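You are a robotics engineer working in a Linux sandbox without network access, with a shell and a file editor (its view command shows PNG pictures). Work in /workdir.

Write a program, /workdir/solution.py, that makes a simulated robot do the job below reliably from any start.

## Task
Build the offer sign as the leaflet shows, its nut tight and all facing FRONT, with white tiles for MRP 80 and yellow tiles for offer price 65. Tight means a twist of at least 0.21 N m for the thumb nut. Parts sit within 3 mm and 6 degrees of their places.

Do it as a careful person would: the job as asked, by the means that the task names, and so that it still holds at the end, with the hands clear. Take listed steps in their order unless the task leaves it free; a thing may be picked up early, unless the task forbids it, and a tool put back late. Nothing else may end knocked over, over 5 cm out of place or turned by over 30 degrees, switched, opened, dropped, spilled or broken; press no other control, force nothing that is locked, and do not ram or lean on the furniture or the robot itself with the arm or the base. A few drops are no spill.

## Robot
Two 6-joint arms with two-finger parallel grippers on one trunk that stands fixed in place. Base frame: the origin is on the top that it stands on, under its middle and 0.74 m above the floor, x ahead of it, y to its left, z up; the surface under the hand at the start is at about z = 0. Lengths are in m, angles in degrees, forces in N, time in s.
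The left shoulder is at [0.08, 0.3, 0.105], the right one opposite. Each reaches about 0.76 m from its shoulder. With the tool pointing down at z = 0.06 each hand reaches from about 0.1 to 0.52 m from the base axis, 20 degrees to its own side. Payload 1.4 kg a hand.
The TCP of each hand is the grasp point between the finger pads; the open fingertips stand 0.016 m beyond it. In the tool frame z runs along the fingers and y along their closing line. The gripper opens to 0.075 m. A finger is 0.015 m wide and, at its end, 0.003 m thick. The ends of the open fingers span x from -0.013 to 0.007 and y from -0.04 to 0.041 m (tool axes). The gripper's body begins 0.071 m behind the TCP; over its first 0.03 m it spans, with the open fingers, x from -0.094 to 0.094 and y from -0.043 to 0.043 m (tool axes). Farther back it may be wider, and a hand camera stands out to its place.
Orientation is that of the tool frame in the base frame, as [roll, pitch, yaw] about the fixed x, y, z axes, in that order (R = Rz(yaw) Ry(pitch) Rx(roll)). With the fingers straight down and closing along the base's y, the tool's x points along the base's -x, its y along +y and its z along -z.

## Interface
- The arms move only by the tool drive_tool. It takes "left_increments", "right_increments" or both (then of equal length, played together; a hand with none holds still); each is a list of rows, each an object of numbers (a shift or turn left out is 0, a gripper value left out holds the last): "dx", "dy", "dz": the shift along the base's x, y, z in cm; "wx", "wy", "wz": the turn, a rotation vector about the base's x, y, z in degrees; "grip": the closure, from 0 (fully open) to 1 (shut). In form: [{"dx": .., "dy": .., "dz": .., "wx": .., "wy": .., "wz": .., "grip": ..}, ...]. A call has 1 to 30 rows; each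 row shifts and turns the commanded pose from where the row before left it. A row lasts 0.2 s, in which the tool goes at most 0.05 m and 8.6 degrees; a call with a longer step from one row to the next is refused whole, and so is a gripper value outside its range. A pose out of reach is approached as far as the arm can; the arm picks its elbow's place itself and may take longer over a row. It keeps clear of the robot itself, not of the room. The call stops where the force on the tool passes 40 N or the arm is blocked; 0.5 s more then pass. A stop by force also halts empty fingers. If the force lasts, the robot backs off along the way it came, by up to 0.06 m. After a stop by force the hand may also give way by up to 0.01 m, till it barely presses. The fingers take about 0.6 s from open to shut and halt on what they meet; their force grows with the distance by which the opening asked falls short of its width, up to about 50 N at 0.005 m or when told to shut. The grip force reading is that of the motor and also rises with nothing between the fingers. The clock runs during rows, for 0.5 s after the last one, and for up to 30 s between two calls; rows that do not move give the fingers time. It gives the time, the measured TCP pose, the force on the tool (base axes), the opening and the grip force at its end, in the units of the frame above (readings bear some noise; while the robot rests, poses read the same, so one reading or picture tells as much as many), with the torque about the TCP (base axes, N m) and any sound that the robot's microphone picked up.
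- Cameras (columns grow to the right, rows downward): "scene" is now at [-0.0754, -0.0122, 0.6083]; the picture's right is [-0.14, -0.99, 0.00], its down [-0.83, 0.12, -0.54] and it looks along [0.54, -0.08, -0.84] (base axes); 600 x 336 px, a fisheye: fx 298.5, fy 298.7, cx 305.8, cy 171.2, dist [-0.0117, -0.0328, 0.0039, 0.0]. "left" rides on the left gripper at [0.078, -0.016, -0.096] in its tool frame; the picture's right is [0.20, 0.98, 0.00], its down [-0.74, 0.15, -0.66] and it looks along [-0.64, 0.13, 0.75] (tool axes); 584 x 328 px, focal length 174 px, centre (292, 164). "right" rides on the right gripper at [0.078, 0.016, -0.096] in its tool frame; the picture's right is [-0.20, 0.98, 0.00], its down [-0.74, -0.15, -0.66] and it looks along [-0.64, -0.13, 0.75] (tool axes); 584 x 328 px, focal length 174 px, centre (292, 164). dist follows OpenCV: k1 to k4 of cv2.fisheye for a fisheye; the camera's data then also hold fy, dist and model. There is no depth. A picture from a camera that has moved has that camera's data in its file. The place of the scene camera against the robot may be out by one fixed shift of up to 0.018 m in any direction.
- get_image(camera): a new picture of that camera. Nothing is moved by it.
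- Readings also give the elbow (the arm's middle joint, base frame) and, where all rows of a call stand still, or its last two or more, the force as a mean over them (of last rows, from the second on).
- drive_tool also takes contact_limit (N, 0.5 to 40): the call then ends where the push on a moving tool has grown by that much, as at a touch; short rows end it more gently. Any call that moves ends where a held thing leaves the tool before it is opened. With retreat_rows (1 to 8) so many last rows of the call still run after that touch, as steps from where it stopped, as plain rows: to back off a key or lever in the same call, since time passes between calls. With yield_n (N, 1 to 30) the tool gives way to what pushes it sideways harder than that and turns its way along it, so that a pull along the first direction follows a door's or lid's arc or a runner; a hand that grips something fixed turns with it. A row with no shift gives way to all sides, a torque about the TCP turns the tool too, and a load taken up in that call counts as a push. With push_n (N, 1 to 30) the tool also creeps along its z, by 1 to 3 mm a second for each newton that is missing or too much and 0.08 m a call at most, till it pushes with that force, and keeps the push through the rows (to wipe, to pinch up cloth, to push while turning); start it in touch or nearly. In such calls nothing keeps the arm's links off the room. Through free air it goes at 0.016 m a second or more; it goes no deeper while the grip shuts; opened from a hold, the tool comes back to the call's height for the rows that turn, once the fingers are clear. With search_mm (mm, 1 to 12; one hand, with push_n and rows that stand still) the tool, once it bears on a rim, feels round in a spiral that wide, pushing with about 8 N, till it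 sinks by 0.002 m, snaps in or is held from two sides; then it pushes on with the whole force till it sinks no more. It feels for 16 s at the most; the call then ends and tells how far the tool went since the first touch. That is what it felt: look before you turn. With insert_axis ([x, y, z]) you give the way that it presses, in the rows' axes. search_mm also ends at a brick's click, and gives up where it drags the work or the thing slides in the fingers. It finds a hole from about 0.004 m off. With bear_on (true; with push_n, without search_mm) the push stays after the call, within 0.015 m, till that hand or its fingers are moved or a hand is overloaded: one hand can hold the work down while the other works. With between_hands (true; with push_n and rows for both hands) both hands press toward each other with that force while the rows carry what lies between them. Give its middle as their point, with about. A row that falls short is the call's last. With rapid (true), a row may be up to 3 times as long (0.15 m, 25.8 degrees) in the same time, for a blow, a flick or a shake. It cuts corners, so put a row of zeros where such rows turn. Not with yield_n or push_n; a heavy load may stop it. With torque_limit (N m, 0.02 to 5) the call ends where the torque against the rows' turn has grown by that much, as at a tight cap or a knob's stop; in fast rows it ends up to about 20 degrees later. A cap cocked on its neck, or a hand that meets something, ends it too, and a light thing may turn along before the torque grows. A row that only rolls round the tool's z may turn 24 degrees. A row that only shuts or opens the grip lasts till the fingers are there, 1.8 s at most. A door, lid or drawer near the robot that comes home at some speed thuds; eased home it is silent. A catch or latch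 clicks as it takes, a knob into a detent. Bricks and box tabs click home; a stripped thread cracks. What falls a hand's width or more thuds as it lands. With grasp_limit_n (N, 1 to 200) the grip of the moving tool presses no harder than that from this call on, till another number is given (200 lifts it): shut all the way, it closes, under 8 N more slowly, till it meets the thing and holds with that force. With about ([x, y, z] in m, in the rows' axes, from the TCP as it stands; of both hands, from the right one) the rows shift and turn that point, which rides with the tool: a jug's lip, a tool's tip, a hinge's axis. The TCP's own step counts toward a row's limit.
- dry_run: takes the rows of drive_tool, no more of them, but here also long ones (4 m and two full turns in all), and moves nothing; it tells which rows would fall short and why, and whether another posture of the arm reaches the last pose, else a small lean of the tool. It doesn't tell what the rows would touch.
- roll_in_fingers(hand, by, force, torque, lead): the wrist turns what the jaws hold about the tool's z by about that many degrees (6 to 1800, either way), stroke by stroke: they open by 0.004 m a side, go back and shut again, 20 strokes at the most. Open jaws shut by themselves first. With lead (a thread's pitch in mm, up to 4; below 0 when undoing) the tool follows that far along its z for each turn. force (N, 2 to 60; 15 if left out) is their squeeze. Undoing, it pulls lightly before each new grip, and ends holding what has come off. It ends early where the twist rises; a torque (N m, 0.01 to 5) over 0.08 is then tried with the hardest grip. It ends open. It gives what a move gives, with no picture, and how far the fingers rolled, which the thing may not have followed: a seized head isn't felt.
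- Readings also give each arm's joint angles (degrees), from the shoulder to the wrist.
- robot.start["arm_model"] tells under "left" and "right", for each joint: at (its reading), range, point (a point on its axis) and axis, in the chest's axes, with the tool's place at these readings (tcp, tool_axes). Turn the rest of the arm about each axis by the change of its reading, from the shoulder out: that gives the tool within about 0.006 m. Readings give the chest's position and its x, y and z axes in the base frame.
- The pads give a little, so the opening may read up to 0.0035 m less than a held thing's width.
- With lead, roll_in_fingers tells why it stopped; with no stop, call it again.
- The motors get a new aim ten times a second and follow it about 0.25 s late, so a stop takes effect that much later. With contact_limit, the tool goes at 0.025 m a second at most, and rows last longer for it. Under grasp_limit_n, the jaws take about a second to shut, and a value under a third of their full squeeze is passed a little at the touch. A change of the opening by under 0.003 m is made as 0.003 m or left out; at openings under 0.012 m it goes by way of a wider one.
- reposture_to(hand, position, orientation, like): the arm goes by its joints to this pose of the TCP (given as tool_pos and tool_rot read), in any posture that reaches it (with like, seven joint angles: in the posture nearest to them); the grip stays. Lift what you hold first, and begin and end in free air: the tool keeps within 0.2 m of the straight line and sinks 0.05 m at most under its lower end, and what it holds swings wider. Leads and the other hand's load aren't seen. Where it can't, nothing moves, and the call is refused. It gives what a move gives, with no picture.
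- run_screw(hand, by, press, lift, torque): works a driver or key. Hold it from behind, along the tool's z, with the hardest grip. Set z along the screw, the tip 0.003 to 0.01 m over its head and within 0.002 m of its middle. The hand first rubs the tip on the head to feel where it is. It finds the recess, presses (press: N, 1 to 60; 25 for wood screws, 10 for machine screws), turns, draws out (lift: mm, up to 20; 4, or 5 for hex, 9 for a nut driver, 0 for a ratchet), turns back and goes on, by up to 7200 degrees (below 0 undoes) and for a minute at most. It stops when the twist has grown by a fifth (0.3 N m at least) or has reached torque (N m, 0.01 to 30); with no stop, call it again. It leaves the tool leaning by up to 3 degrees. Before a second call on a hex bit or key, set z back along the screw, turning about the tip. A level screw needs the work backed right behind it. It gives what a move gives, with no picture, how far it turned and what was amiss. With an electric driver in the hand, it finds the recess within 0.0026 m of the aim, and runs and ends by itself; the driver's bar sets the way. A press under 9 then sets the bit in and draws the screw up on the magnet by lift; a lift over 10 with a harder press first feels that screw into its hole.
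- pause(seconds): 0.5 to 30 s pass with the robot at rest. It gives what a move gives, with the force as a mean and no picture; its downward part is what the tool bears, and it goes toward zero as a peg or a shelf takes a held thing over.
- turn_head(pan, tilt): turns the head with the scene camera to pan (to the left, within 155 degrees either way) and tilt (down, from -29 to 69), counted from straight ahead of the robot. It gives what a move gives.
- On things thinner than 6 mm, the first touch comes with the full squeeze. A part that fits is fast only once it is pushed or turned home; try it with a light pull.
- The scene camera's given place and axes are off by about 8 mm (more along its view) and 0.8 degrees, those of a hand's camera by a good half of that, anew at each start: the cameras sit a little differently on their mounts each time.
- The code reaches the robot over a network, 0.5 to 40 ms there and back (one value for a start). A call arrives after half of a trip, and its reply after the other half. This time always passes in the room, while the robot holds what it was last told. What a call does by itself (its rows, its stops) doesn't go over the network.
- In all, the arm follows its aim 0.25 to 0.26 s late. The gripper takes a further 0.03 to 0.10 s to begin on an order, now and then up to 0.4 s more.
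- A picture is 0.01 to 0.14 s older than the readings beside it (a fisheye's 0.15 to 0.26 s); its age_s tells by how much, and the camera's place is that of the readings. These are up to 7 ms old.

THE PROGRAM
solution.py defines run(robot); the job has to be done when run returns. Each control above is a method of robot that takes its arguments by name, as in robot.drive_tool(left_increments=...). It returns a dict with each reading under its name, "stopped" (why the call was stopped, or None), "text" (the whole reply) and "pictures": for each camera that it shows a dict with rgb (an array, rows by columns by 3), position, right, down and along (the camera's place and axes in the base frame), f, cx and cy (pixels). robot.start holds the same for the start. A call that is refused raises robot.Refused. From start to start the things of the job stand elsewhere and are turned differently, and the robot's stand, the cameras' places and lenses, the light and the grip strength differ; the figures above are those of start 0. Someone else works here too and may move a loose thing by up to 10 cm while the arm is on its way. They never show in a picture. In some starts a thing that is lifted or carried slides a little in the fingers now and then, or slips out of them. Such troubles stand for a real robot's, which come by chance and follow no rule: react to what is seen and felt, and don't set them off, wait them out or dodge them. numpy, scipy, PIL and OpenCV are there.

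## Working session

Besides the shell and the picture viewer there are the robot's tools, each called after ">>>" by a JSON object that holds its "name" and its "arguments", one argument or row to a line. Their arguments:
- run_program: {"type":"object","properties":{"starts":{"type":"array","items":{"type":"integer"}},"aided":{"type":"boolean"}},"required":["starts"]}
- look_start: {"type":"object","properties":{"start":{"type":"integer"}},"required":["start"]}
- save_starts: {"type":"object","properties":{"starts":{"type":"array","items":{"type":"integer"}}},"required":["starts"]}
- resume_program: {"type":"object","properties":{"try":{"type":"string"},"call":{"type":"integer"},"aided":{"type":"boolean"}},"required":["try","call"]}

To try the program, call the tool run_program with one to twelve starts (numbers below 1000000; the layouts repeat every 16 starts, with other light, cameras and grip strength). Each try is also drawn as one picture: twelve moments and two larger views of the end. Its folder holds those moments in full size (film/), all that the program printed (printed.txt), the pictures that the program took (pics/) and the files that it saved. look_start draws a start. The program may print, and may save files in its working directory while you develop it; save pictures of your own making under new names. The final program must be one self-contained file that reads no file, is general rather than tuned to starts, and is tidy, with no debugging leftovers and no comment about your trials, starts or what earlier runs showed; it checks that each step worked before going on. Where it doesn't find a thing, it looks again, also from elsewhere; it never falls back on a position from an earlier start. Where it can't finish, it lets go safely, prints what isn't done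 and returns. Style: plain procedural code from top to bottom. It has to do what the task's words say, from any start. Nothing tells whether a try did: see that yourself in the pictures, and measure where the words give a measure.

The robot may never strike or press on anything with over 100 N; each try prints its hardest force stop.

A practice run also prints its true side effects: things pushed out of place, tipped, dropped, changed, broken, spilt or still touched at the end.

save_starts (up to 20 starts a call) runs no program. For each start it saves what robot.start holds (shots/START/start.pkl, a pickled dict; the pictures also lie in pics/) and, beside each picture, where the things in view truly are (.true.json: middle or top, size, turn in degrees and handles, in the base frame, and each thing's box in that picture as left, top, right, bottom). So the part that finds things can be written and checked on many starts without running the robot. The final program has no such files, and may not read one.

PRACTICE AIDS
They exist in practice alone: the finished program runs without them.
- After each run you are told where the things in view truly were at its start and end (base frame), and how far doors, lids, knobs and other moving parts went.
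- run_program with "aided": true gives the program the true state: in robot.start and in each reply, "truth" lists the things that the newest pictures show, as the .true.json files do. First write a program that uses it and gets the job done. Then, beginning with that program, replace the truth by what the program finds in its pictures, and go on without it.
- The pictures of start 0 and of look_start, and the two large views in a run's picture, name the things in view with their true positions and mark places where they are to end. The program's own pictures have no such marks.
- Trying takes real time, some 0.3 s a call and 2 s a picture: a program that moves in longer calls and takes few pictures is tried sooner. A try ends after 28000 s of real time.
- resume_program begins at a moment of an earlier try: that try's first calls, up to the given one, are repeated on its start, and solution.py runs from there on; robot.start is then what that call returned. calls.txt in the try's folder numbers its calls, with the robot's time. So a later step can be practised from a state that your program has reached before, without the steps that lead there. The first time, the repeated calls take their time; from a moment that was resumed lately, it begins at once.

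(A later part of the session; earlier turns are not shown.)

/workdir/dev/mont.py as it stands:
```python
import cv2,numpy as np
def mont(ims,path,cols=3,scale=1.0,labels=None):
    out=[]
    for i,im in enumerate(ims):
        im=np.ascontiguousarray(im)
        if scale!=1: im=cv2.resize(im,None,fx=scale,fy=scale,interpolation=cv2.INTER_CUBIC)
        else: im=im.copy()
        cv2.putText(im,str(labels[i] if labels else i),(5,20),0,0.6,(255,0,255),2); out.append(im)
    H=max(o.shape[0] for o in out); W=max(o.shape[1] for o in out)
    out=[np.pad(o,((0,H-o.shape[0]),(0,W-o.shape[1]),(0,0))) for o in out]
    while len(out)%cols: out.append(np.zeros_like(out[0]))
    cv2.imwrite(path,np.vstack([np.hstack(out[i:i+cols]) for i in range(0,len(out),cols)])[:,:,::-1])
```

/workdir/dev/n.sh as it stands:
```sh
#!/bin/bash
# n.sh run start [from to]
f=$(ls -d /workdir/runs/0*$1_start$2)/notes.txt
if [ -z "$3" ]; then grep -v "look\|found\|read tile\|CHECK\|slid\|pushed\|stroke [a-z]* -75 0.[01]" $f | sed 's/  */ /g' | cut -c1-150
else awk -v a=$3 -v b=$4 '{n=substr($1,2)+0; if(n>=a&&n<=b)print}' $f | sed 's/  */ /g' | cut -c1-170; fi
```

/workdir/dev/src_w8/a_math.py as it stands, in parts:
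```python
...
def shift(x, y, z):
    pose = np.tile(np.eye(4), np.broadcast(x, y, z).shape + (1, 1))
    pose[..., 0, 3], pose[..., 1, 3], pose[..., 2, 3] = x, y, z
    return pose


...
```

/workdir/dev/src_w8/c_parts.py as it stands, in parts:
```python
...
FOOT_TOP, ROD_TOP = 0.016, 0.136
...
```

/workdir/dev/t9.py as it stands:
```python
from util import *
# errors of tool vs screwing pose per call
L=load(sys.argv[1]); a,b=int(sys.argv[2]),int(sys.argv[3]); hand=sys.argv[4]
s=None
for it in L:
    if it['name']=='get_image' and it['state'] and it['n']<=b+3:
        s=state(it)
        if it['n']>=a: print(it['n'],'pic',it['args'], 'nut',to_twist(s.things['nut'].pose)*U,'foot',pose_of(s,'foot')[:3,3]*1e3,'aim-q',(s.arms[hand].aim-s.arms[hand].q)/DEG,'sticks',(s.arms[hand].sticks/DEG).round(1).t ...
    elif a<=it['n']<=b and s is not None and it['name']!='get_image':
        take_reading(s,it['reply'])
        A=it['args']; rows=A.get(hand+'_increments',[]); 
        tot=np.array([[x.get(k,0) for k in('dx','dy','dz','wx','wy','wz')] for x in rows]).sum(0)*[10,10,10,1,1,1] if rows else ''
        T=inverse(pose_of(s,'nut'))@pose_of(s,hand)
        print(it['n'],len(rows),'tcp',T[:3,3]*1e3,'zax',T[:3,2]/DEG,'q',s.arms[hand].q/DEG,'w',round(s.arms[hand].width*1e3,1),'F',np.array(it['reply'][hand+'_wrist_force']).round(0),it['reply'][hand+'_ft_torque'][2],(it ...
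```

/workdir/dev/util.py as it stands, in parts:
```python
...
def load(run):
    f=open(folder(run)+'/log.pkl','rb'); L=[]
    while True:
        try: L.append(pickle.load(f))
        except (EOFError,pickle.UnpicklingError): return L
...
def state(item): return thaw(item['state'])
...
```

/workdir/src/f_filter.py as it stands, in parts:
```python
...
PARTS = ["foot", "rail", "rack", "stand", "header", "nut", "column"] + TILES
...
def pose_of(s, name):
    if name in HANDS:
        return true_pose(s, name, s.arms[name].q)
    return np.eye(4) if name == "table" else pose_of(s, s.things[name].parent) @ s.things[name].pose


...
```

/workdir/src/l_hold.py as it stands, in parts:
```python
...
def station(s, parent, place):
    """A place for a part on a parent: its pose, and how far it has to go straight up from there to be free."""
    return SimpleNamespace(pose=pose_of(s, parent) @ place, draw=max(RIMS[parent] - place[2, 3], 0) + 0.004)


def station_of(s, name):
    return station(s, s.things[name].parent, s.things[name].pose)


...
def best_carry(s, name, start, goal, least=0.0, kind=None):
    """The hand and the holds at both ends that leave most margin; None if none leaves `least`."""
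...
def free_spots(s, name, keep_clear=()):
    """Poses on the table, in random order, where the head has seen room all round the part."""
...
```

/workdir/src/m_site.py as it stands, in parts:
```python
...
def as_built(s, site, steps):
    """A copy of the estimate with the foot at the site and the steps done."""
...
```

```bash
cd /workdir/dev && python t9.py 29/37 640 690 left | cut -c1-175 | sed 's/  */ /g'; cat > t12.py <<'E'
from util import *
L=load(sys.argv[1]); a,b=int(sys.argv[2]),int(sys.argv[3])
for it in L:
    if a<=it['n']<=b and it['reply'].get('truth'):
        print(it['n'],[(t['name'][:9],t['centre'],t['yaw']) for t in it['reply']['truth'] if t['name'] in sys.argv[4:]])
E
python t12.py 29/37 540 760 "price rail" "thumb nut"
```

```text
640 11 tcp [ 2.46 -0.1 15.67] zax [ -1.28 0.58 -57.28] q [-70.21 13.44 85.25 83.25 1.04 22.49] w 30.4 F [ 0. -6. 2.] 0.13 
641 11 tcp [ 0.9 -1.31 15.42] zax [ -1.4 0.88 -57.27] q [-75.37 7.57 92.09 82.36 0.86 67.05] w 30.4 F [-1. -5. 1.] 0.14 
642 3 tcp [ 0.83 -0.97 15.19] zax [ -2.11 1.23 -57.24] q [-75.28 8.33 91.42 83.17 0.81 66.93] w 30.4 F [-3. 8. -1.] -0.06 
643 1 tcp [ 0.59 -1.15 15.26] zax [ -2.11 1.17 -57.25] q [-75.33 8.25 91.47 83.16 0.9 66.98] w 45.6 F [ 0. -1. 0.] 0.02 
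644 27 tcp [ 3.8 1.21 15.63] zax [ 0.44 -0.16 -57.29] q [-58.31 6.49 93.47 80.29 1.44 -64.71] w 45.6 F [ 1. -4. 2.] -0.07 
645 1 tcp [ 1.88 2.61 15.55] zax [ 0.02 -0.03 -57.3 ] q [-58.11 6.37 93.63 80.72 1.32 -64.9 ] w 30.4 F [ 2. -5. 3.] -0.06 
646 12 tcp [ 2.66 1.85 15.64] zax [ -0.64 0.18 -57.29] q [-63.32 12.78 86.1 82.49 1.17 -20.82] w 30.4 F [-5. 5. 0.] 0.09 
647 11 tcp [ 2.27 -0.54 15.42] zax [ -1.26 0.53 -57.28] q [-70.3 13.38 85.37 83.19 1.03 22.6 ] w 30.4 F [ 1. -6. 4.] 0.13 
648 11 tcp [ 1.14 -0.84 15.01] zax [ -1.7 0.89 -57.26] q [-75.22 7.8 91.93 82.58 0.96 67.4 ] w 30.4 F [-1. -4. 3.] 0.12 
649 3 tcp [ 1.06 -0.55 14.78] zax [ -2.5 1.25 -57.23] q [-75.12 8.64 91.17 83.48 0.94 67.29] w 30.7 F [-3. 8. 0.] -0.09 
650 1 tcp [ 0.76 -0.89 14.89] zax [ -2.59 1.19 -57.22] q [-75.21 8.66 91.12 83.57 1.07 67.31] w 45.6 F [ 0. -0. 1.] -0.01 
651 27 tcp [ 5.06 2.5 14.64] zax [ 0.38 0.21 -57.29] q [-58.23 6.79 93.29 80.25 0.95 -64.73] w 45.6 F [ 3. -6. 3.] -0.07 
652 1 tcp [ 3.1 4.44 13.95] zax [ -0.08 0.51 -57.29] q [-58.03 6.72 93.54 80.62 0.69 -64.82] w 30.4 F [ 2. -5. 3.] -0.05 
653 11 tcp [ 4.07 1.61 14. ] zax [ -0.65 -0.14 -57.29] q [-63.14 13.01 86.2 82.11 1.57 -20.83] w 30.4 F [-4. 7. 1.] 0.15 
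654 11 tcp [ 6.56 -2.72 14.16] zax [ -0.56 -0.44 -57.29] q [-70. 13.58 85.2 82.2 1.87 22.22] w 30.1 F [ 0. -6. 2.] 0.21 
655 11 tcp [ 0.11 -19.22 13.18] zax [ -2.06 -3.7 -57.14] q [-76.11 7.67 91.73 81.33 5.51 67.44] w 5.0 F [-0. 0. 0.] -0.07 stopped in row 11 (left hand): the held 
656 1 tcp [ -0.23 -18.76 13.44] zax [ -2.06 -3.5 -57.15] q [-76.15 7.66 91.71 81.46 5.23 67.29] w 25.1 F [0. 0. 1.] -0.07 
657 1 tcp [ -0.21 -18.79 13.49] zax [ -2.14 -3.49 -57.15] q [-76.13 7.75 91.62 81.57 5.27 67.32] w 54.9 F [-0. 2. -1.] -0.04 
658 29 tcp [ 6.82 2.49 58.24] zax [ 3.68 0.34 -57.18] q [-58.41 5.85 84.09 87.15 0.43 -63.7 ] w 54.9 F [-1. -2. 2.] -0.07 
659 pic {'camera': 'left'} nut [ -0.06 -0.08 120. -0.12 0.09 0. ] foot [163.42 38.77 0.09] aim-q [-0.11 0.49 1.09 0.65 0.51 -2.04] sticks [[-0.7, -0.7, -0.9, -
660 6 tcp [ 0.99 2.33 36.88] zax [ 0. 0.45 -57.29] q [-58.28 6.69 90.03 84.07 0.95 -64.47] w 54.9 F [-2. 0. 2.] -0.05 
661 pic {'camera': 'left'} nut [ -0.07 -0.09 119.93 -0.14 0.1 0. ] foot [163.41 38.77 0.09] aim-q [-0.24 0.61 0.95 -0.53 0.38 -1.89] sticks [[-0.7, -0.7, -0.9, -
662 4 tcp [ 1.27 1.69 24.81] zax [ 0.13 0.46 -57.29] q [-58.52 6.48 93.05 81.17 1. -64.51] w 54.9 F [ 3. -4. 3.] -0.04 
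663 3 tcp [ 1.48 1.14 24.75] zax [ 0.07 0.15 -57.3 ] q [-58.34 6.57 93.03 81.14 1.31 -64.43] w 54.9 F [ 1. -1. 2.] -0.04 
664 3 tcp [ 1.43 0.49 24.51] zax [ -0.07 -0.1 -57.3 ] q [-58.29 6.69 93.02 81.16 1.58 -64.37] w 54.9 F [-0. -2. 4.] 0.06 
665 3 tcp [ 0.71 0.83 23.6 ] zax [ -0.24 -0.03 -57.3 ] q [-58.26 6.65 93.27 81.12 1.5 -64.54] w 54.9 F [-0. 0. 2.] -0.06 
666 3 tcp [ 0.32 0.27 23.41] zax [ -0.27 -0.22 -57.29] q [-58.27 6.56 93.43 81.05 1.72 -64.55] w 54.9 F [-1. -1. 2.] 0.04 
667 3 tcp [ 0.32 0.84 20.87] zax [ -0.88 -0.08 -57.29] q [-58.26 7.23 93.32 81.15 1.62 -63.62] w 54.9 F [-3. 2. -1.] 0.07 
668 3 tcp [ 0.2 0.78 21.18] zax [ -0.86 -0.19 -57.29] q [-58.2 7.13 93.36 81.16 1.75 -63.76] w 54.9 F [ 1. -2. -2.] -0.1 
669 5 tcp [ 1.79 4.22 20.9 ] zax [ -0.24 0.53 -57.29] q [-57.88 6.69 93.7 80.66 0.83 -64.67] w 54.9 F [ 2. -6. 4.] -0.08 
670 1 tcp [ 2.41 4.37 20.92] zax [ -0.02 0.51 -57.29] q [-57.82 6.57 93.82 80.44 0.83 -64.91] w 30.7 F [ 1. -3. 1.] -0.04 
671 12 tcp [14.43 2.38 21.55] zax [ 3.12 0.11 -57.21] q [-62.99 11.95 86.91 78.78 0.62 -20.38] w 22.6 F [-1. 5. -0.] 0.09 
672 11 tcp [19.91 -7.99 21.65] zax [ 4.41 -2.21 -57.08] q [-67.88 12.59 85.76 77.35 2.36 8.5 ] w 0.0 F [1. 0. 0.] -0.07 stopped in row 7 (left hand): the held t 
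673 1 tcp [20.18 -7.95 21.63] zax [ 4.5 -2.25 -57.07] q [-67.8 12.55 85.8 77.25 2.38 8.48] w 20.1 F [1. 1. 0.] -0.04 
674 1 tcp [20.38 -7.86 21.73] zax [ 4.5 -2.25 -57.07] q [-67.78 12.59 85.73 77.28 2.38 8.5 ] w 54.9 F [-1. 0. -0.] -0.03 
675 16 tcp [-1.24 -0.89 60.28] zax [ 1.95 -0.39 -57.26] q [-58.33 5.08 86.43 87.3 1.51 -66.26] w 54.9 F [-0. -1. 3.] -0.04 
676 pic {'camera': 'left'} nut [ -0.08 -0.09 119.81 -0.2 0.12 0. ] foot [163.4 38.76 0.09] aim-q [-0.08 0.8 0.25 0.5 0.19 -0.87] sticks [[-0.7, -0.7, -1.1, -
677 6 tcp [-2.3 0.74 37.49] zax [ -0.58 0.67 -57.29] q [-58.77 6.47 90.23 84.74 0.78 -66.05] w 54.9 F [1. 0. 3.] 0.07 
678 pic {'camera': 'left'} nut [ -0.08 -0.08 119.74 -0.22 0.13 0. ] foot [163.39 38.76 0.09] aim-q [-0.38 0.66 1.01 -1.31 -0.56 0.65] sticks [[-0.7, -0.7, -1.1, -
679 4 tcp [-1.53 -0.18 25.67] zax [ -0.47 0.43 -57.29] q [-58.8 6.34 93.17 81.92 1.22 -65.77] w 54.9 F [ 2. -5. 3.] 0.08 
680 3 tcp [-1.5 -0.01 23.61] zax [ -0.55 0.47 -57.29] q [-58.78 6.4 93.58 81.54 1.18 -65.75] w 54.9 F [ 1. -1. 3.] 0.05 
681 3 tcp [-0.61 0.15 21.94] zax [ -0.85 0.52 -57.29] q [-58.69 6.84 93.5 81.49 1.15 -65.75] w 54.9 F [-2. 3. -0.] 0.06 
682 4 tcp [-0.05 0.03 21.68] zax [ -0.66 0.31 -57.29] q [-58.47 6.76 93.65 81.19 1.36 -65.63] w 54.9 F [ 3. -6. 2.] -0.05 
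683 1 tcp [ 0.14 -0.23 20.68] zax [ -0.51 0.2 -57.29] q [-58.43 6.58 94.05 80.78 1.45 -65.9 ] w 31.0 F [ 3. -6. 3.] -0.07 
684 12 tcp [ 9.21 1.91 21.34] zax [ 2.03 1.54 -57.24] q [-63.61 12.03 87.04 80.04 -0.47 -22.11] w 29.1 F [-2. 6. 1.] 0.26 
685 3 tcp [10.43 1.98 21.26] zax [ 2.32 1.59 -57.23] q [-63.58 12.03 87.01 79.79 -0.59 -22.27] w 29.1 F [-0. 2. -0.] -0.07 
686 1 tcp [ 9.39 2.06 21.52] zax [ 2.05 1.64 -57.24] q [-63.59 12.05 86.96 80.13 -0.57 -22.38] w 45.9 F [-1. 3. -3.] -0.07 
687 5 tcp [ 0.19 0.43 21.34] zax [ -0.5 0.6 -57.29] q [-61.66 11.14 88.5 81.8 1.08 -33.55] w 45.9 F [ 2. -5. 3.] -0.1 
688 1 tcp [ 0.31 0.02 21.34] zax [ -0.46 0.51 -57.29] q [-61.69 11.13 88.52 81.74 1.16 -33.68] w 30.7 F [ 3. -3. 2.] -0.05 
689 3 tcp [ 0.24 -0.58 21.74] zax [ -0.32 0.38 -57.29] q [-62.04 11.06 88.5 81.65 1.26 -33.03] w 30.7 F [-2. 3. -6.] 0.47 
690 3 tcp [-1.07 -0.75 21.64] zax [ -0.67 0.52 -57.29] q [-62.62 11.53 88.06 82.05 1.16 -29.61] w 30.7 F [-2. 8. -6.] 0.58 
540 [('price rai', [0.166, 0.038, 0.103], -47.0), ('thumb nut', [0.166, 0.037, 0.135], 173.0)]
541 [('price rai', [0.166, 0.038, 0.103], -47.0), ('thumb nut', [0.166, 0.037, 0.135], 173.0)]
542 [('price rai', [0.166, 0.038, 0.103], -47.0), ('thumb nut', [0.166, 0.037, 0.135], 173.0)]
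543 [('price rai', [0.166, 0.038, 0.103], -47.0), ('thumb nut', [0.166, 0.037, 0.135], 173.0)]
544 [('price rai', [0.166, 0.038, 0.103], -47.0), ('thumb nut', [0.166, 0.037, 0.135], 173.0)]
545 [('price rai', [0.166, 0.038, 0.103], -47.0), ('thumb nut', [0.166, 0.037, 0.135], 173.0)]
546 [('price rai', [0.166, 0.038, 0.103], -47.0), ('thumb nut', [0.166, 0.037, 0.135], 173.0)]
547 [('price rai', [0.166, 0.038, 0.103], -47.0), ('thumb nut', [0.166, 0.037, 0.135], 173.0)]
548 [('price rai', [0.166, 0.038, 0.103], -47.0), ('thumb nut', [0.166, 0.037, 0.135], 173.0)]
549 [('price rai', [0.166, 0.038, 0.103], -47.0), ('thumb nut', [0.166, 0.037, 0.135], 173.0)]
550 [('price rai', [0.166, 0.038, 0.103], -47.0), ('thumb nut', [0.166, 0.037, 0.135], 173.0)]
551 [('price rai', [0.166, 0.038, 0.103], -47.0), ('thumb nut', [0.166, 0.037, 0.135], 173.0)]
552 [('price rai', [0.166, 0.038, 0.103], -47.0), ('thumb nut', [0.166, 0.037, 0.135], 173.0)]
553 [('price rai', [0.166, 0.038, 0.103], -47.0), ('thumb nut', [0.166, 0.037, 0.135], 123.0)]
554 [('price rai', [0.166, 0.037, 0.103], -47.0), ('thumb nut', [0.166, 0.037, 0.135], 73.0)]
555 [('price rai', [0.166, 0.037, 0.103], -47.0), ('thumb nut', [0.166, 0.037, 0.135], 24.0)]
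556 [('price rai', [0.166, 0.037, 0.103], -47.0), ('thumb nut', [0.166, 0.037, 0.135], 24.0)]
557 [('price rai', [0.166, 0.037, 0.103], -47.0), ('thumb nut', [0.166, 0.037, 0.135], 24.0)]
558 [('price rai', [0.166, 0.037, 0.103], -47.0), ('thumb nut', [0.166, 0.037, 0.135], 24.0)]
559 [('price rai', [0.166, 0.037, 0.103], -47.0), ('thumb nut', [0.166, 0.037, 0.135], 24.0)]
560 [('price rai', [0.166, 0.037, 0.103], -47.0), ('thumb nut', [0.166, 0.037, 0.135], -26.0)]
561 [('price rai', [0.166, 0.037, 0.103], -47.0), ('thumb nut', [0.166, 0.037, 0.135], -76.0)]
562 [('price rai', [0.166, 0.037, 0.103], -47.0), ('thumb nut', [0.166, 0.037, 0.134], -126.0)]
563 [('price rai', [0.166, 0.037, 0.103], -47.0), ('thumb nut', [0.166, 0.037, 0.134], -126.0)]
564 [('price rai', [0.166, 0.037, 0.103], -47.0), ('thumb nut', [0.166, 0.037, 0.134], -126.0)]
565 [('price rai', [0.166, 0.037, 0.103], -47.0), ('thumb nut', [0.166, 0.037, 0.134], -126.0)]
566 [('price rai', [0.166, 0.037, 0.103], -47.0), ('thumb nut', [0.166, 0.037, 0.134], -126.0)]
567 [('price rai', [0.166, 0.037, 0.103], -47.0), ('thumb nut', [0.166, 0.037, 0.134], -175.0)]
568 [('price rai', [0.166, 0.037, 0.103], -47.0), ('thumb nut', [0.166, 0.037, 0.134], 134.0)]
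569 [('price rai', [0.166, 0.037, 0.103], -47.0), ('thumb nut', [0.166, 0.037, 0.134], 85.0)]
570 [('price rai', [0.166, 0.037, 0.103], -47.0), ('thumb nut', [0.166, 0.037, 0.134], 85.0)]
571 [('price rai', [0.166, 0.037, 0.103], -47.0), ('thumb nut', [0.166, 0.037, 0.134], 85.0)]
572 [('price rai', [0.166, 0.037, 0.103], -47.0), ('thumb nut', [0.166, 0.037, 0.134], 85.0)]
573 [('price rai', [0.166, 0.037, 0.103], -47.0), ('thumb nut', [0.166, 0.037, 0.134], 84.0)]
574 [('price rai', [0.166, 0.037, 0.103], -47.0), ('thumb nut', [0.166, 0.037, 0.134], 35.0)]
575 [('price rai', [0.166, 0.037, 0.103], -47.0), ('thumb nut', [0.166, 0.037, 0.134], -16.0)]
576 [('price rai', [0.166, 0.037, 0.103], -47.0), ('thumb nut', [0.166, 0.037, 0.133], -65.0)]
577 [('price rai', [0.166, 0.037, 0.103], -47.0), ('thumb nut', [0.166, 0.037, 0.133], -65.0)]
578 [('price rai', [0.166, 0.037, 0.103], -47.0), ('thumb nut', [0.166, 0.037, 0.133], -65.0)]
579 [('price rai', [0.166, 0.037, 0.103], -47.0), ('thumb nut', [0.166, 0.037, 0.133], -65.0)]
580 [('price rai', [0.166, 0.037, 0.103], -47.0), ('thumb nut', [0.166, 0.037, 0.133], -65.0)]
581 [('price rai', [0.166, 0.037, 0.103], -47.0), ('thumb nut', [0.166, 0.037, 0.133], -114.0)]
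582 [('price rai', [0.166, 0.037, 0.103], -47.0), ('thumb nut', [0.166, 0.037, 0.133], -165.0)]
583 [('price rai', [0.166, 0.037, 0.103], -47.0), ('thumb nut', [0.166, 0.037, 0.133], 145.0)]
584 [('price rai', [0.166, 0.037, 0.103], -47.0), ('thumb nut', [0.166, 0.037, 0.133], 145.0)]
585 [('price rai', [0.166, 0.037, 0.103], -47.0), ('thumb nut', [0.166, 0.037, 0.133], 145.0)]
586 [('price rai', [0.166, 0.037, 0.103], -47.0), ('thumb nut', [0.166, 0.037, 0.133], 145.0)]
587 [('price rai', [0.166, 0.037, 0.103], -47.0), ('thumb nut', [0.166, 0.037, 0.133], 145.0)]
588 [('price rai', [0.166, 0.037, 0.103], -47.0), ('thumb nut', [0.166, 0.037, 0.133], 145.0)]
589 [('price rai', [0.166, 0.037, 0.103], -47.0), ('thumb nut', [0.166, 0.037, 0.133], 145.0)]
590 [('price rai', [0.166, 0.037, 0.103], -47.0), ('thumb nut', [0.166, 0.037, 0.133], 95.0)]
591 [('price rai', [0.166, 0.037, 0.103], -47.0), ('thumb nut', [0.166, 0.037, 0.133], 44.0)]
592 [('price rai', [0.166, 0.037, 0.103], -47.0), ('thumb nut', [0.166, 0.037, 0.132], -5.0)]
593 [('price rai', [0.166, 0.037, 0.103], -47.0), ('thumb nut', [0.166, 0.037, 0.132], -5.0)]
594 [('price rai', [0.166, 0.037, 0.103], -47.0), ('thumb nut', [0.166, 0.037, 0.132], -5.0)]
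595 [('price rai', [0.166, 0.037, 0.103], -47.0), ('thumb nut', [0.166, 0.037, 0.132], -5.0)]
596 [('price rai', [0.166, 0.037, 0.103], -47.0), ('thumb nut', [0.166, 0.037, 0.132], -5.0)]
597 [('price rai', [0.166, 0.037, 0.103], -47.0), ('thumb nut', [0.166, 0.037, 0.132], -54.0)]
598 [('price rai', [0.166, 0.037, 0.103], -47.0), ('thumb nut', [0.166, 0.037, 0.132], -105.0)]
599 [('price rai', [0.166, 0.037, 0.103], -47.0), ('thumb nut', [0.166, 0.037, 0.132], -155.0)]
600 [('price rai', [0.166, 0.037, 0.103], -47.0), ('thumb nut', [0.166, 0.037, 0.132], -155.0)]
601 [('price rai', [0.166, 0.037, 0.103], -47.0), ('thumb nut', [0.166, 0.037, 0.132], -155.0)]
602 [('price rai', [0.166, 0.037, 0.103], -47.0), ('thumb nut', [0.166, 0.037, 0.132], -155.0)]
603 [('price rai', [0.166, 0.037, 0.103], -47.0), ('thumb nut', [0.166, 0.037, 0.132], -155.0)]
604 [('price rai', [0.166, 0.037, 0.103], -47.0), ('thumb nut', [0.166, 0.037, 0.132], 156.0)]
605 [('price rai', [0.166, 0.037, 0.103], -47.0), ('thumb nut', [0.166, 0.037, 0.131], 105.0)]
606 [('price rai', [0.166, 0.037, 0.103], -47.0), ('thumb nut', [0.166, 0.037, 0.131], 55.0)]
607 [('price rai', [0.166, 0.037, 0.103], -47.0), ('thumb nut', [0.166, 0.037, 0.131], 55.0)]
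608 [('price rai', [0.166, 0.037, 0.103], -47.0), ('thumb nut', [0.166, 0.037, 0.131], 55.0)]
609 [('price rai', [0.166, 0.037, 0.103], -47.0), ('thumb nut', [0.166, 0.037, 0.131], 55.0)]
610 [('price rai', [0.166, 0.037, 0.103], -47.0), ('thumb nut', [0.166, 0.037, 0.131], 55.0)]
611 [('price rai', [0.166, 0.037, 0.103], -47.0), ('thumb nut', [0.166, 0.037, 0.131], 6.0)]
612 [('price rai', [0.166, 0.037, 0.103], -47.0), ('thumb nut', [0.166, 0.037, 0.131], -45.0)]
613 [('price rai', [0.166, 0.037, 0.103], -47.0), ('thumb nut', [0.166, 0.037, 0.131], -95.0)]
614 [('price rai', [0.166, 0.037, 0.103], -47.0), ('thumb nut', [0.166, 0.037, 0.131], -95.0)]
615 [('price rai', [0.166, 0.037, 0.103], -47.0), ('thumb nut', [0.166, 0.037, 0.131], -95.0)]
616 [('price rai', [0.166, 0.037, 0.103], -47.0), ('thumb nut', [0.166, 0.037, 0.131], -95.0)]
617 [('price rai', [0.166, 0.037, 0.103], -47.0), ('thumb nut', [0.166, 0.037, 0.131], -95.0)]
618 [('price rai', [0.166, 0.037, 0.103], -47.0), ('thumb nut', [0.166, 0.037, 0.131], -144.0)]
619 [('price rai', [0.166, 0.037, 0.103], -47.0), ('thumb nut', [0.166, 0.037, 0.13], 166.0)]
620 [('price rai', [0.166, 0.037, 0.103], -47.0), ('thumb nut', [0.166, 0.037, 0.13], 115.0)]
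621 [('price rai', [0.166, 0.037, 0.103], -47.0), ('thumb nut', [0.166, 0.037, 0.13], 115.0)]
622 [('price rai', [0.166, 0.037, 0.103], -47.0), ('thumb nut', [0.166, 0.037, 0.13], 115.0)]
623 [('price rai', [0.166, 0.037, 0.103], -47.0), ('thumb nut', [0.166, 0.037, 0.13], 115.0)]
624 [('price rai', [0.166, 0.037, 0.103], -47.0), ('thumb nut', [0.166, 0.037, 0.13], 115.0)]
625 [('price rai', [0.166, 0.037, 0.103], -47.0), ('thumb nut', [0.166, 0.037, 0.13], 66.0)]
626 [('price rai', [0.166, 0.037, 0.103], -47.0), ('thumb nut', [0.166, 0.037, 0.13], 15.0)]
627 [('price rai', [0.166, 0.037, 0.103], -47.0), ('thumb nut', [0.166, 0.037, 0.13], -35.0)]
628 [('price rai', [0.166, 0.037, 0.103], -47.0), ('thumb nut', [0.166, 0.037, 0.13], -35.0)]
629 [('price rai', [0.166, 0.037, 0.103], -47.0), ('thumb nut', [0.166, 0.037, 0.13], -35.0)]
630 [('price rai', [0.166, 0.037, 0.103], -47.0), ('thumb nut', [0.166, 0.037, 0.13], -35.0)]
631 [('price rai', [0.166, 0.037, 0.103], -47.0), ('thumb nut', [0.166, 0.037, 0.13], -35.0)]
632 [('price rai', [0.166, 0.037, 0.103], -47.0), ('thumb nut', [0.166, 0.037, 0.13], -84.0)]
633 [('price rai', [0.166, 0.037, 0.103], -47.0), ('thumb nut', [0.166, 0.037, 0.129], -135.0)]
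634 [('price rai', [0.166, 0.037, 0.103], -47.0), ('thumb nut', [0.166, 0.037, 0.129], 175.0)]
635 [('price rai', [0.166, 0.037, 0.103], -47.0), ('thumb nut', [0.166, 0.037, 0.129], 175.0)]
636 [('price rai', [0.166, 0.037, 0.103], -47.0), ('thumb nut', [0.166, 0.037, 0.129], 175.0)]
637 [('price rai', [0.166, 0.037, 0.103], -47.0), ('thumb nut', [0.166, 0.037, 0.129], 175.0)]
638 [('price rai', [0.166, 0.037, 0.103], -47.0), ('thumb nut', [0.166, 0.037, 0.129], 175.0)]
639 [('price rai', [0.166, 0.037, 0.103], -47.0), ('thumb nut', [0.166, 0.037, 0.129], 125.0)]
640 [('price rai', [0.166, 0.037, 0.103], -47.0), ('thumb nut', [0.166, 0.037, 0.129], 75.0)]
641 [('price rai', [0.166, 0.037, 0.103], -47.0), ('thumb nut', [0.166, 0.037, 0.129], 25.0)]
642 [('price rai', [0.166, 0.037, 0.103], -47.0), ('thumb nut', [0.166, 0.037, 0.129], 25.0)]
643 [('price rai', [0.166, 0.037, 0.103], -47.0), ('thumb nut', [0.166, 0.037, 0.129], 25.0)]
644 [('price rai', [0.166, 0.037, 0.103], -47.0), ('thumb nut', [0.166, 0.037, 0.129], 25.0)]
645 [('price rai', [0.166, 0.037, 0.103], -47.0), ('thumb nut', [0.166, 0.037, 0.129], 24.0)]
646 [('price rai', [0.166, 0.037, 0.103], -47.0), ('thumb nut', [0.166, 0.037, 0.129], -25.0)]
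647 [('price rai', [0.166, 0.037, 0.103], -47.0), ('thumb nut', [0.166, 0.037, 0.128], -75.0)]
648 [('price rai', [0.166, 0.037, 0.103], -47.0), ('thumb nut', [0.166, 0.037, 0.128], -125.0)]
649 [('price rai', [0.166, 0.037, 0.103], -47.0), ('thumb nut', [0.166, 0.037, 0.128], -126.0)]
650 [('price rai', [0.166, 0.037, 0.103], -47.0), ('thumb nut', [0.166, 0.037, 0.128], -125.0)]
651 [('price rai', [0.166, 0.037, 0.103], -47.0), ('thumb nut', [0.166, 0.037, 0.128], -125.0)]
652 [('price rai', [0.166, 0.037, 0.103], -47.0), ('thumb nut', [0.166, 0.037, 0.128], -126.0)]
653 [('price rai', [0.166, 0.037, 0.103], -47.0), ('thumb nut', [0.166, 0.037, 0.128], -174.0)]
654 [('price rai', [0.166, 0.037, 0.103], -47.0), ('thumb nut', [0.166, 0.037, 0.128], 150.0)]
655 [('price rai', [0.166, 0.037, 0.103], -47.0), ('thumb nut', [0.166, 0.037, 0.128], 150.0)]
656 [('price rai', [0.166, 0.037, 0.103], -47.0), ('thumb nut', [0.166, 0.037, 0.128], 150.0)]
657 [('price rai', [0.166, 0.037, 0.103], -47.0), ('thumb nut', [0.166, 0.037, 0.128], 150.0)]
658 [('price rai', [0.166, 0.037, 0.103], -47.0), ('thumb nut', [0.166, 0.037, 0.128], 150.0)]
659 [('price rai', [0.166, 0.037, 0.103], -47.0), ('thumb nut', [0.166, 0.037, 0.128], 150.0)]
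660 [('price rai', [0.166, 0.037, 0.103], -47.0), ('thumb nut', [0.166, 0.037, 0.128], 150.0)]
661 [('price rai', [0.166, 0.037, 0.103], -47.0), ('thumb nut', [0.166, 0.037, 0.128], 150.0)]
662 [('price rai', [0.166, 0.037, 0.103], -47.0), ('thumb nut', [0.166, 0.037, 0.128], 150.0)]
663 [('price rai', [0.166, 0.037, 0.103], -47.0), ('thumb nut', [0.166, 0.037, 0.128], 150.0)]
664 [('price rai', [0.166, 0.037, 0.103], -47.0), ('thumb nut', [0.166, 0.037, 0.128], 150.0)]
665 [('price rai', [0.166, 0.037, 0.103], -47.0), ('thumb nut', [0.166, 0.037, 0.128], 150.0)]
666 [('price rai', [0.166, 0.037, 0.103], -47.0), ('thumb nut', [0.166, 0.037, 0.128], 150.0)]
667 [('price rai', [0.166, 0.037, 0.103], -47.0), ('thumb nut', [0.166, 0.037, 0.128], 150.0)]
668 [('price rai', [0.166, 0.037, 0.103], -47.0), ('thumb nut', [0.166, 0.037, 0.128], 150.0)]
669 [('price rai', [0.166, 0.037, 0.103], -47.0), ('thumb nut', [0.166, 0.037, 0.128], 150.0)]
670 [('price rai', [0.166, 0.037, 0.103], -47.0), ('thumb nut', [0.166, 0.037, 0.128], 150.0)]
671 [('price rai', [0.166, 0.037, 0.103], -47.0), ('thumb nut', [0.166, 0.037, 0.128], 150.0)]
672 [('price rai', [0.166, 0.037, 0.103], -47.0), ('thumb nut', [0.166, 0.037, 0.128], 150.0)]
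673 [('price rai', [0.166, 0.037, 0.103], -47.0), ('thumb nut', [0.166, 0.037, 0.128], 150.0)]
674 [('price rai', [0.166, 0.037, 0.103], -47.0), ('thumb nut', [0.166, 0.037, 0.128], 150.0)]
675 [('price rai', [0.166, 0.037, 0.103], -47.0), ('thumb nut', [0.166, 0.037, 0.128], 150.0)]
676 [('price rai', [0.166, 0.037, 0.103], -47.0), ('thumb nut', [0.166, 0.037, 0.128], 150.0)]
677 [('price rai', [0.166, 0.037, 0.103], -47.0), ('thumb nut', [0.166, 0.037, 0.128], 150.0)]
678 [('price rai', [0.166, 0.037, 0.103], -47.0), ('thumb nut', [0.166, 0.037, 0.128], 150.0)]
679 [('price rai', [0.166, 0.037, 0.103], -47.0), ('thumb nut', [0.166, 0.037, 0.128], 150.0)]
680 [('price rai', [0.166, 0.037, 0.103], -47.0), ('thumb nut', [0.166, 0.037, 0.128], 150.0)]
681 [('price rai', [0.166, 0.037, 0.103], -47.0), ('thumb nut', [0.166, 0.037, 0.128], 150.0)]
682 [('price rai', [0.166, 0.037, 0.103], -47.0), ('thumb nut', [0.166, 0.037, 0.128], 150.0)]
683 [('price rai', [0.166, 0.037, 0.103], -47.0), ('thumb nut', [0.166, 0.037, 0.128], 150.0)]
684 [('price rai', [0.166, 0.037, 0.103], -47.0), ('thumb nut', [0.166, 0.037, 0.128], 149.0)]
685 [('price rai', [0.166, 0.037, 0.103], -47.0), ('thumb nut', [0.166, 0.037, 0.128], 149.0)]
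686 [('price rai', [0.166, 0.037, 0.103], -47.0), ('thumb nut', [0.166, 0.037, 0.128], 149.0)]
687 [('price rai', [0.166, 0.037, 0.103], -47.0), ('thumb nut', [0.166, 0.037, 0.128], 149.0)]
688 [('price rai', [0.166, 0.037, 0.103], -47.0), ('thumb nut', [0.166, 0.037, 0.128], 149.0)]
689 [('price rai', [0.166, 0.037, 0.103], -47.0), ('thumb nut', [0.166, 0.037, 0.128], 149.0)]
690 [('price rai', [0.166, 0.037, 0.103], -47.0), ('thumb nut', [0.166, 0.037, 0.128], 145.0)]
691 [('price rai', [0.166, 0.037, 0.103], -47.0), ('thumb nut', [0.166, 0.037, 0.128], 145.0)]
692 [('price rai', [0.166, 0.037, 0.103], -47.0), ('thumb nut', [0.166, 0.037, 0.128], 145.0)]
693 [('price rai', [0.166, 0.037, 0.103], -47.0), ('thumb nut', [0.166, 0.037, 0.128], 145.0)]
694 [('price rai', [0.166, 0.037, 0.103], -47.0), ('thumb nut', [0.166, 0.037, 0.128], 145.0)]
695 [('price rai', [0.166, 0.037, 0.103], -47.0), ('thumb nut', [0.166, 0.037, 0.128], 145.0)]
696 [('price rai', [0.166, 0.037, 0.103], -47.0), ('thumb nut', [0.166, 0.037, 0.128], 145.0)]
697 [('price rai', [0.166, 0.037, 0.103], -47.0), ('thumb nut', [0.166, 0.037, 0.128], 145.0)]
698 [('price rai', [0.166, 0.037, 0.103], -47.0), ('thumb nut', [0.166, 0.037, 0.128], 145.0)]
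699 [('price rai', [0.166, 0.037, 0.103], -47.0), ('thumb nut', [0.166, 0.037, 0.128], 145.0)]
700 [('price rai', [0.166, 0.037, 0.103], -47.0), ('thumb nut', [0.166, 0.037, 0.128], 145.0)]
701 [('price rai', [0.166, 0.037, 0.103], -47.0), ('thumb nut', [0.166, 0.037, 0.128], 145.0)]
702 [('price rai', [0.166, 0.037, 0.103], -47.0), ('thumb nut', [0.166, 0.037, 0.128], 145.0)]
703 [('price rai', [0.166, 0.037, 0.103], -47.0), ('thumb nut', [0.166, 0.037, 0.128], 145.0)]
704 [('price rai', [0.166, 0.037, 0.103], -47.0), ('thumb nut', [0.166, 0.037, 0.128], 145.0)]
705 [('price rai', [0.166, 0.037, 0.103], -47.0), ('thumb nut', [0.166, 0.037, 0.128], 145.0)]
706 [('price rai', [0.166, 0.037, 0.103], -47.0), ('thumb nut', [0.166, 0.037, 0.128], 145.0)]
707 [('price rai', [0.166, 0.037, 0.103], -47.0), ('thumb nut', [0.166, 0.037, 0.128], 145.0)]
708 [('price rai', [0.166, 0.037, 0.103], -47.0), ('thumb nut', [0.166, 0.037, 0.128], 145.0)]
709 [('price rai', [0.166, 0.037, 0.103], -47.0), ('thumb nut', [0.166, 0.037, 0.128], 145.0)]
710 [('price rai', [0.165, 0.037, 0.103], -46.0), ('thumb nut', [0.165, 0.037, 0.128], -67.0)]
711 [('price rai', [0.165, 0.037, 0.103], -46.0), ('thumb nut', [0.165, 0.037, 0.128], -67.0)]
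712 [('price rai', [0.165, 0.037, 0.103], -46.0), ('thumb nut', [0.165, 0.037, 0.128], -67.0)]
713 [('price rai', [0.165, 0.037, 0.103], -46.0), ('thumb nut', [0.165, 0.037, 0.128], -67.0)]
714 [('price rai', [0.165, 0.037, 0.103], -46.0), ('thumb nut', [0.165, 0.037, 0.128], -67.0)]
715 [('price rai', [0.165, 0.037, 0.103], -46.0), ('thumb nut', [0.165, 0.037, 0.128], -67.0)]
716 [('price rai', [0.165, 0.037, 0.103], -46.0), ('thumb nut', [0.165, 0.037, 0.128], -67.0)]
717 [('price rai', [0.165, 0.037, 0.103], -46.0), ('thumb nut', [0.165, 0.037, 0.128], -67.0)]
718 [('price rai', [0.165, 0.037, 0.103], -46.0), ('thumb nut', [0.165, 0.037, 0.128], -67.0)]
719 [('price rai', [0.165, 0.037, 0.103], -46.0), ('thumb nut', [0.165, 0.037, 0.128], -67.0)]
720 [('price rai', [0.165, 0.037, 0.103], -46.0), ('thumb nut', [0.165, 0.037, 0.128], -67.0)]
721 [('price rai', [0.165, 0.037, 0.103], -46.0), ('thumb nut', [0.165, 0.037, 0.128], -67.0)]
722 [('price rai', [0.165, 0.037, 0.103], -46.0), ('thumb nut', [0.165, 0.037, 0.128], -67.0)]
723 [('price rai', [0.165, 0.037, 0.103], -46.0), ('thumb nut', [0.165, 0.037, 0.128], -67.0)]
724 [('price rai', [0.165, 0.037, 0.103], -46.0), ('thumb nut', [0.165, 0.037, 0.128], -67.0)]
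725 [('price rai', [0.165, 0.037, 0.103], -46.0), ('thumb nut', [0.165, 0.037, 0.128], -67.0)]
726 [('price rai', [0.165, 0.038, 0.103], -50.0), ('thumb nut', [0.165, 0.037, 0.128], -67.0)]
727 [('price rai', [0.165, 0.038, 0.103], -51.0), ('thumb nut', [0.165, 0.037, 0.128], -67.0)]
728 [('price rai', [0.165, 0.038, 0.103], -51.0), ('thumb nut', [0.165, 0.037, 0.128], -67.0)]
729 [('price rai', [0.165, 0.038, 0.103], -51.0), ('thumb nut', [0.165, 0.037, 0.128], -67.0)]
730 [('price rai', [0.165, 0.038, 0.103], -51.0), ('thumb nut', [0.165, 0.037, 0.128], -67.0)]
731 [('price rai', [0.165, 0.038, 0.103], -51.0), ('thumb nut', [0.165, 0.037, 0.128], -67.0)]
732 [('price rai', [0.165, 0.038, 0.103], -51.0), ('thumb nut', [0.165, 0.037, 0.128], -67.0)]
733 [('price rai', [0.165, 0.038, 0.103], -51.0), ('thumb nut', [0.165, 0.037, 0.128], -67.0)]
734 [('price rai', [0.165, 0.038, 0.103], -51.0), ('thumb nut', [0.165, 0.037, 0.128], -67.0)]
735 [('price rai', [0.165, 0.038, 0.103], -51.0), ('thumb nut', [0.165, 0.037, 0.128], -67.0)]
736 [('price rai', [0.165, 0.038, 0.103], -51.0), ('thumb nut', [0.165, 0.037, 0.128], -67.0)]
737 [('price rai', [0.165, 0.038, 0.103], -51.0), ('thumb nut', [0.165, 0.037, 0.128], -67.0)]
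738 [('price rai', [0.165, 0.038, 0.103], -51.0), ('thumb nut', [0.165, 0.037, 0.128], -67.0)]
739 [('price rai', [0.165, 0.038, 0.103], -51.0), ('thumb nut', [0.165, 0.037, 0.128], -67.0)]
740 [('price rai', [0.165, 0.038, 0.103], -51.0), ('thumb nut', [0.165, 0.037, 0.128], -67.0)]
741 [('price rai', [0.165, 0.038, 0.103], -51.0), ('thumb nut', [0.165, 0.037, 0.128], -116.0)]
742 [('price rai', [0.165, 0.038, 0.103], -51.0), ('thumb nut', [0.165, 0.037, 0.128], -166.0)]
743 [('price rai', [0.165, 0.038, 0.103], -51.0), ('thumb nut', [0.165, 0.037, 0.128], 149.0)]
744 [('price rai', [0.165, 0.038, 0.103], -51.0), ('thumb nut', [0.165, 0.037, 0.128], 148.0)]
745 [('price rai', [0.165, 0.038, 0.103], -51.0), ('thumb nut', [0.165, 0.037, 0.128], 148.0)]
746 [('price rai', [0.165, 0.038, 0.103], -51.0), ('thumb nut', [0.165, 0.037, 0.128], 148.0)]
747 [('price rai', [0.165, 0.038, 0.103], -51.0), ('thumb nut', [0.165, 0.037, 0.128], 148.0)]
748 [('price rai', [0.165, 0.038, 0.103], -51.0), ('thumb nut', [0.165, 0.037, 0.128], 148.0)]
749 [('price rai', [0.165, 0.038, 0.103], -51.0), ('thumb nut', [0.165, 0.037, 0.128], 148.0)]
750 [('price rai', [0.165, 0.038, 0.103], -51.0), ('thumb nut', [0.165, 0.037, 0.128], 144.0)]
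751 [('price rai', [0.165, 0.038, 0.103], -51.0), ('thumb nut', [0.165, 0.037, 0.128], 144.0)]
752 [('price rai', [0.165, 0.038, 0.103], -51.0), ('thumb nut', [0.165, 0.037, 0.128], 144.0)]
753 [('price rai', [0.165, 0.038, 0.103], -51.0), ('thumb nut', [0.165, 0.037, 0.128], 144.0)]
754 [('price rai', [0.165, 0.038, 0.103], -51.0), ('thumb nut', [0.165, 0.037, 0.128], 144.0)]
755 [('price rai', [0.165, 0.038, 0.103], -51.0), ('thumb nut', [0.165, 0.037, 0.128], 144.0)]
756 [('price rai', [0.165, 0.038, 0.103], -51.0), ('thumb nut', [0.165, 0.037, 0.128], 144.0)]
757 [('price rai', [0.165, 0.038, 0.103], -51.0), ('thumb nut', [0.165, 0.037, 0.128], 144.0)]
758 [('price rai', [0.165, 0.038, 0.103], -51.0), ('thumb nut', [0.165, 0.037, 0.128], 144.0)]
759 [('price rai', [0.165, 0.038, 0.103], -51.0), ('thumb nut', [0.165, 0.037, 0.128], 144.0)]
760 [('price rai', [0.165, 0.038, 0.103], -51.0), ('thumb nut', [0.165, 0.037, 0.128], 144.0)]
```

```bash
cd /workdir && for d in runs/029_start*; do echo -n "${d##*start}: "; grep "stroke" $d/notes.txt | awk '{printf "%.0f/%.0f ", $(NF-1), $NF}'; echo; done; grep -h "stroke" runs/029_start{21,25,26,28,30,36,38,40,41}/notes.txt | awk '{print $5,$6}' | sort -k2 -n | awk '$2>0.15' | tr '\n' ';'
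```

```text
21: 5/0 5/0 5/1 6/0 6/-0 5/0 6/0 6/-0 6/-1 6/-1 7/-1 6/-2 6/-2 4/-1 5/-0 5/0 
25: 5/0 6/0 6/-0 4/-0 5/0 5/0 5/0 6/0 5/0 5/0 5/0 6/0 5/0 5/1 6/1 5/2 
26: 5/0 5/1 5/1 5/2 5/2 5/2 5/2 6/2 6/2 5/2 6/2 6/2 5/2 5/2 6/2 6/2 
28: 6/-0 5/-1 5/-0 5/0 5/1 5/-0 6/-1 6/-0 5/-1 6/-1 6/-1 4/-1 5/-1 4/-0 6/-0 5/-0 
30: 5/0 4/0 5/0 7/-0 7/-1 6/-1 6/-2 7/-3 5/-3 4/-2 6/-2 6/-3 6/-3 5/-3 5/-3 6/-4 
36: 7/-1 6/-1 6/-1 6/-1 5/-2 5/-2 5/-1 6/-2 5/-2 6/-2 6/-2 6/-3 5/-2 5/-2 6/-3 5/-2 
37: 5/0 5/1 6/-0 6/-1 6/-1 4/2 5/2 5/2 5/2 5/2 4/3 5/3 5/3 5/3 5/1 5/2 8/3 5/0 5/3 
38: 6/2 6/2 6/2 4/2 6/2 6/2 5/2 6/1 4/1 5/1 5/1 5/1 5/1 4/2 6/1 6/1 6/1 
39: 5/0 13/12 6/12 6/11 6/11 5/12 2/-3 10/14 8/4 7/5 8/5 6/5 3/-3 11/15 8/5 7/4 
40: 5/0 6/-0 4/1 4/1 6/3 5/3 5/4 5/4 6/5 5/5 7/4 6/4 6/3 4/4 6/4 7/2 
41: 4/1 6/1 5/1 5/1 5/1 6/1 6/1 6/1 5/1 6/1 6/1 4/1 6/2 6/2 6/2 6/2 
6: 
-75 0.16;-25 0.25;-25 0.3;-25 0.32;-75 0.33;-25 0.34;25 0.34;-25 0.37;-75 0.39;-25 0.48;28 0.53;32 0.54;28 0.56;28 0.56;20 0.59;32 0.6;28 0.62;24 0.65;8 0.67;
```

```bash
cd /workdir/dev && cat > t12.py <<'E'
from util import *
L=load(sys.argv[1]); a,b=int(sys.argv[2]),int(sys.argv[3]); last=None; k=0
for it in L:
    if a<=it['n']<=b and it['reply'].get('truth'):
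        v=[(t['name'][:9],t['centre'],t['yaw']) for t in it['reply']['truth'] if t['name'] in sys.argv[4:]]
        if v and v!=last and k<25: print(it['n'],v); last=v; k+=1
E
./n.sh 29 37 | grep -B3 -A3 "placed rail"; N=$(./n.sh 29 37 | grep "placed rail" | cut -d' ' -f1 | tr -d '#'); python t12.py 29/37 $((N-8)) 545 "price rail"
```

```text
#497 648s dip left [ 0.7 -0.2 -3.5 -0.7 0.9 -0.4] F=[-2.2 2.4 -1.5] T=[0.07, 0.0, 0.02] w=27.9
#499 652s lower left -45.4 [ 0.1 0.5 -45. -0.4 0.4 0.3] F=[ 3.7 -5.6 1.4] T=[0.03, 0.07, -0.02] w=27.9
#500 653s lower left -53 [ 0.4 0.5 -50.4 -0.3 -0. 0.3] F=[ 3.5 -4.7 2.9] T=[0.07, 0.1, -0.05] w=27.9
#505 657s placed rail [ 0.4 0.3 -0.1 -0.2 0.1 0.4] err [-2.8 1.6 -0. 0.5]
#508 662s PICK nut right 0.749 [ 0. 0. 19.5 -4.1 20.7 22.2]
#521 671s lifted right F=[ 1.2 -0.7 -4.1] T=[0.13, -0.01, -0.01] w=30.7
#533 691s lined nut [ 0.2 -0. -0.5 0. -0. 1.2] err [-2.4 1.5 -0.4 0. ]
497 [('price rai', [0.166, 0.036, 0.133], -52.0)]
499 [('price rai', [0.167, 0.037, 0.108], -52.0)]
500 [('price rai', [0.167, 0.037, 0.103], -52.0)]
511 [('price rai', [0.166, 0.038, 0.103], -47.0)]
```

```bash
cd /workdir/dev && ./n.sh 29 6 | tail -32 | cut -c1-130
```

```text
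#26 77s rail front -1 0 0
#27 92s site 726 [185.6 69. 0. -0. -0. -94.3] 2.36 6.54 ['rail']
#27 97s site 968 [152.1 52.8 0. 0. 0. -47.1] 3.27 6.11 ['rail']
#27 107s PUSH left [ -47.5 69.2 20. -0. -0. -165. ] [ 16.4 -45. 0. -0. -0. 40. ]
#52 130s foot foot err [ 1.4 -2.9 0. 0.1] [-0.7 1.1 0. 0. 0. -4.4]
#54 138s PUSH left [ 47.5 -69.2 20. 0. 0. 15. ] [-16.4 45. 0. -0. -0. 40. ]
#82 162s foot foot err [ 1.2 -0.5 -0. 0.5] [ 5. -0.8 0. 0. 0. -1.8]
#84 172s PICK rail right 1 [ 0. 0. 22.5 -11. 0. 179.7]
#93 183s lifted right F=[-0.4 -0.2 -5.1] T=[0.04, -0.08, 0.0] w=28.0
#100 197s set down rail err [ 0.2 -1.6 0. 0.1]
#103 204s PUSH left [-57.4 71.2 20. 0. 0. 75. ] [ 16.4 -45. 0. 0. -0. 40. ]
#131 226s foot foot err [ 0.5 -1.1 0. 0.4] [-2.6 -7.6 0. 0. -0. 3.8]
#133 238s site 50 [208.3 85. 0. 0. 0. -52.6] 0.646 4.97 []
#133 244s site 2 [152.1 52.8 0. 0. 0. -52.6] 1.14 3.41 []
#133 252s SLIDE left [ 0. 0. 82. 0. 0. 15.] [152.1 52.8 0. 0. 0. -52.6]
#157 279s foot foot err [ 0.4 -0.9 0. -0.2] [-0.5 -1.8 -0. 0. -0. 7.4]
#159 289s site 88 [169.3 83.4 0. 0. 0. -45.2] 0.51 5.02 []
#159 293s site 166 [160.3 103.3 0. 0. 0. -45.2] 0.579 4.69 []
#159 299s site 91 [210.6 87.6 0. 0. 0. -45.2] 0.639 3.46 []
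#159 307s SLIDE left [ 0. 0. 82. 0. 0. 0.] [210.6 87.6 0. -0. -0. -45.2]
#182 327s foot foot err [ 0.4 -0.7 0. 0. ] [ 1.5 3.8 0. 0. -0. 5.3]
#184 332s site 0 [214.4 89.2 0. -0. -0. -40. ] 0.104 3.36 []
#184 435s SETBACK there is no spot to set the column aside
#185 516s SETBACK there is no spot to set the column aside
#186 581s SETBACK there is no spot to set the column aside
#187 644s SETBACK there is no spot to set the column aside
#188 717s SETBACK there is no spot to set the column aside
#189 807s SETBACK there is no spot to set the column aside
#190 936s SETBACK there is no spot to set the column aside
#191 1016s SETBACK there is no spot to set the column aside
```

```bash
cd /workdir/dev && cat > t13.py <<'E'
from util import *
L=load('29/6'); it=[i for i in L if i['n']==185][0]; s=state(it)
print({n:(t.parent,(pose_of(s,n)[:3,3]*1e3).round(0).tolist()) for n,t in s.things.items() if n in PARTS[:7]})
name='column'; later=as_built(s,pose_of(s,'foot'),[]); goal=station(later,'foot',shift(0,0,FOOT_TOP)); start=station_of(s,name)
d=best_carry(s,name,start,goal); print('direct',d and (d.hand,d.margin))
d=best_carry(s,name,start,start); print('start',d and (d.hand,d.margin))
d=best_carry(s,name,goal,goal); print('goal',d and (d.hand,d.margin))
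spots=free_spots(s,name); print(len(spots))
way = sum(np.linalg.norm((spots - end.pose)[:, :2, 3], axis=1) for end in (start, goal))
for spot in spots[np.argsort(way)][:80:5]:
    b=station(s,'table',spot); t=time.time()
    a=best_carry(later,name,b,goal,0.1); c=best_carry(s,name,start,b,0.1)
    print(spot[:2,3].round(2),a and (a.hand,round(a.margin,2)),c and (c.hand,round(c.margin,2)),round(time.time()-t,1))
E
python t13.py
```

```text
{'rack': ('table', [226.0, -192.0, -0.0]), 'stand': ('table', [286.0, 274.0, -0.0]), 'header': ('stand', [286.0, 274.0, 6.0]), 'foot': ('table', [214.0, 89.0, 0.0]), 'rail': ('table', [386.0, -183.0, -0.0]), 'nut': ('table', [233.0, 190.0, -0.0]), 'column': ('table', [245.0, -423.0, -0.0])}
direct None
start None
goal ('left', np.float64(1.0))
285
[ 0.24 -0.32] ('right', np.float64(0.8)) None 0.7
[ 0.24 -0.06] ('left', np.float64(1.0)) None 0.7
[ 0.19 -0.05] ('left', np.float64(1.0)) None 0.7
[ 0.27 -0.06] ('left', np.float64(1.0)) None 0.8
[ 0.17 -0.05] ('left', np.float64(1.0)) None 0.8
[ 0.16 -0.  ] ('left', np.float64(1.0)) None 0.8
[ 0.29 -0.02] ('left', np.float64(1.0)) None 0.8
[ 0.14 -0.  ] ('left', np.float64(1.0)) None 0.8
[ 0.14 -0.  ] ('left', np.float64(1.0)) None 0.8
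[ 0.13 -0.13] ('left', np.float64(1.0)) None 0.9
[ 0.13 -0.07] ('left', np.float64(1.0)) None 0.7
[ 0.13 -0.05] ('left', np.float64(1.0)) None 0.8
[ 0.33 -0.08] ('left', np.float64(1.0)) None 0.7
[ 0.12 -0.1 ] ('left', np.float64(1.0)) None 0.8
[ 0.34 -0.11] ('right', np.float64(1.0)) None 0.8
[0.13 0.01] ('left', np.float64(1.0)) None 0.8
```

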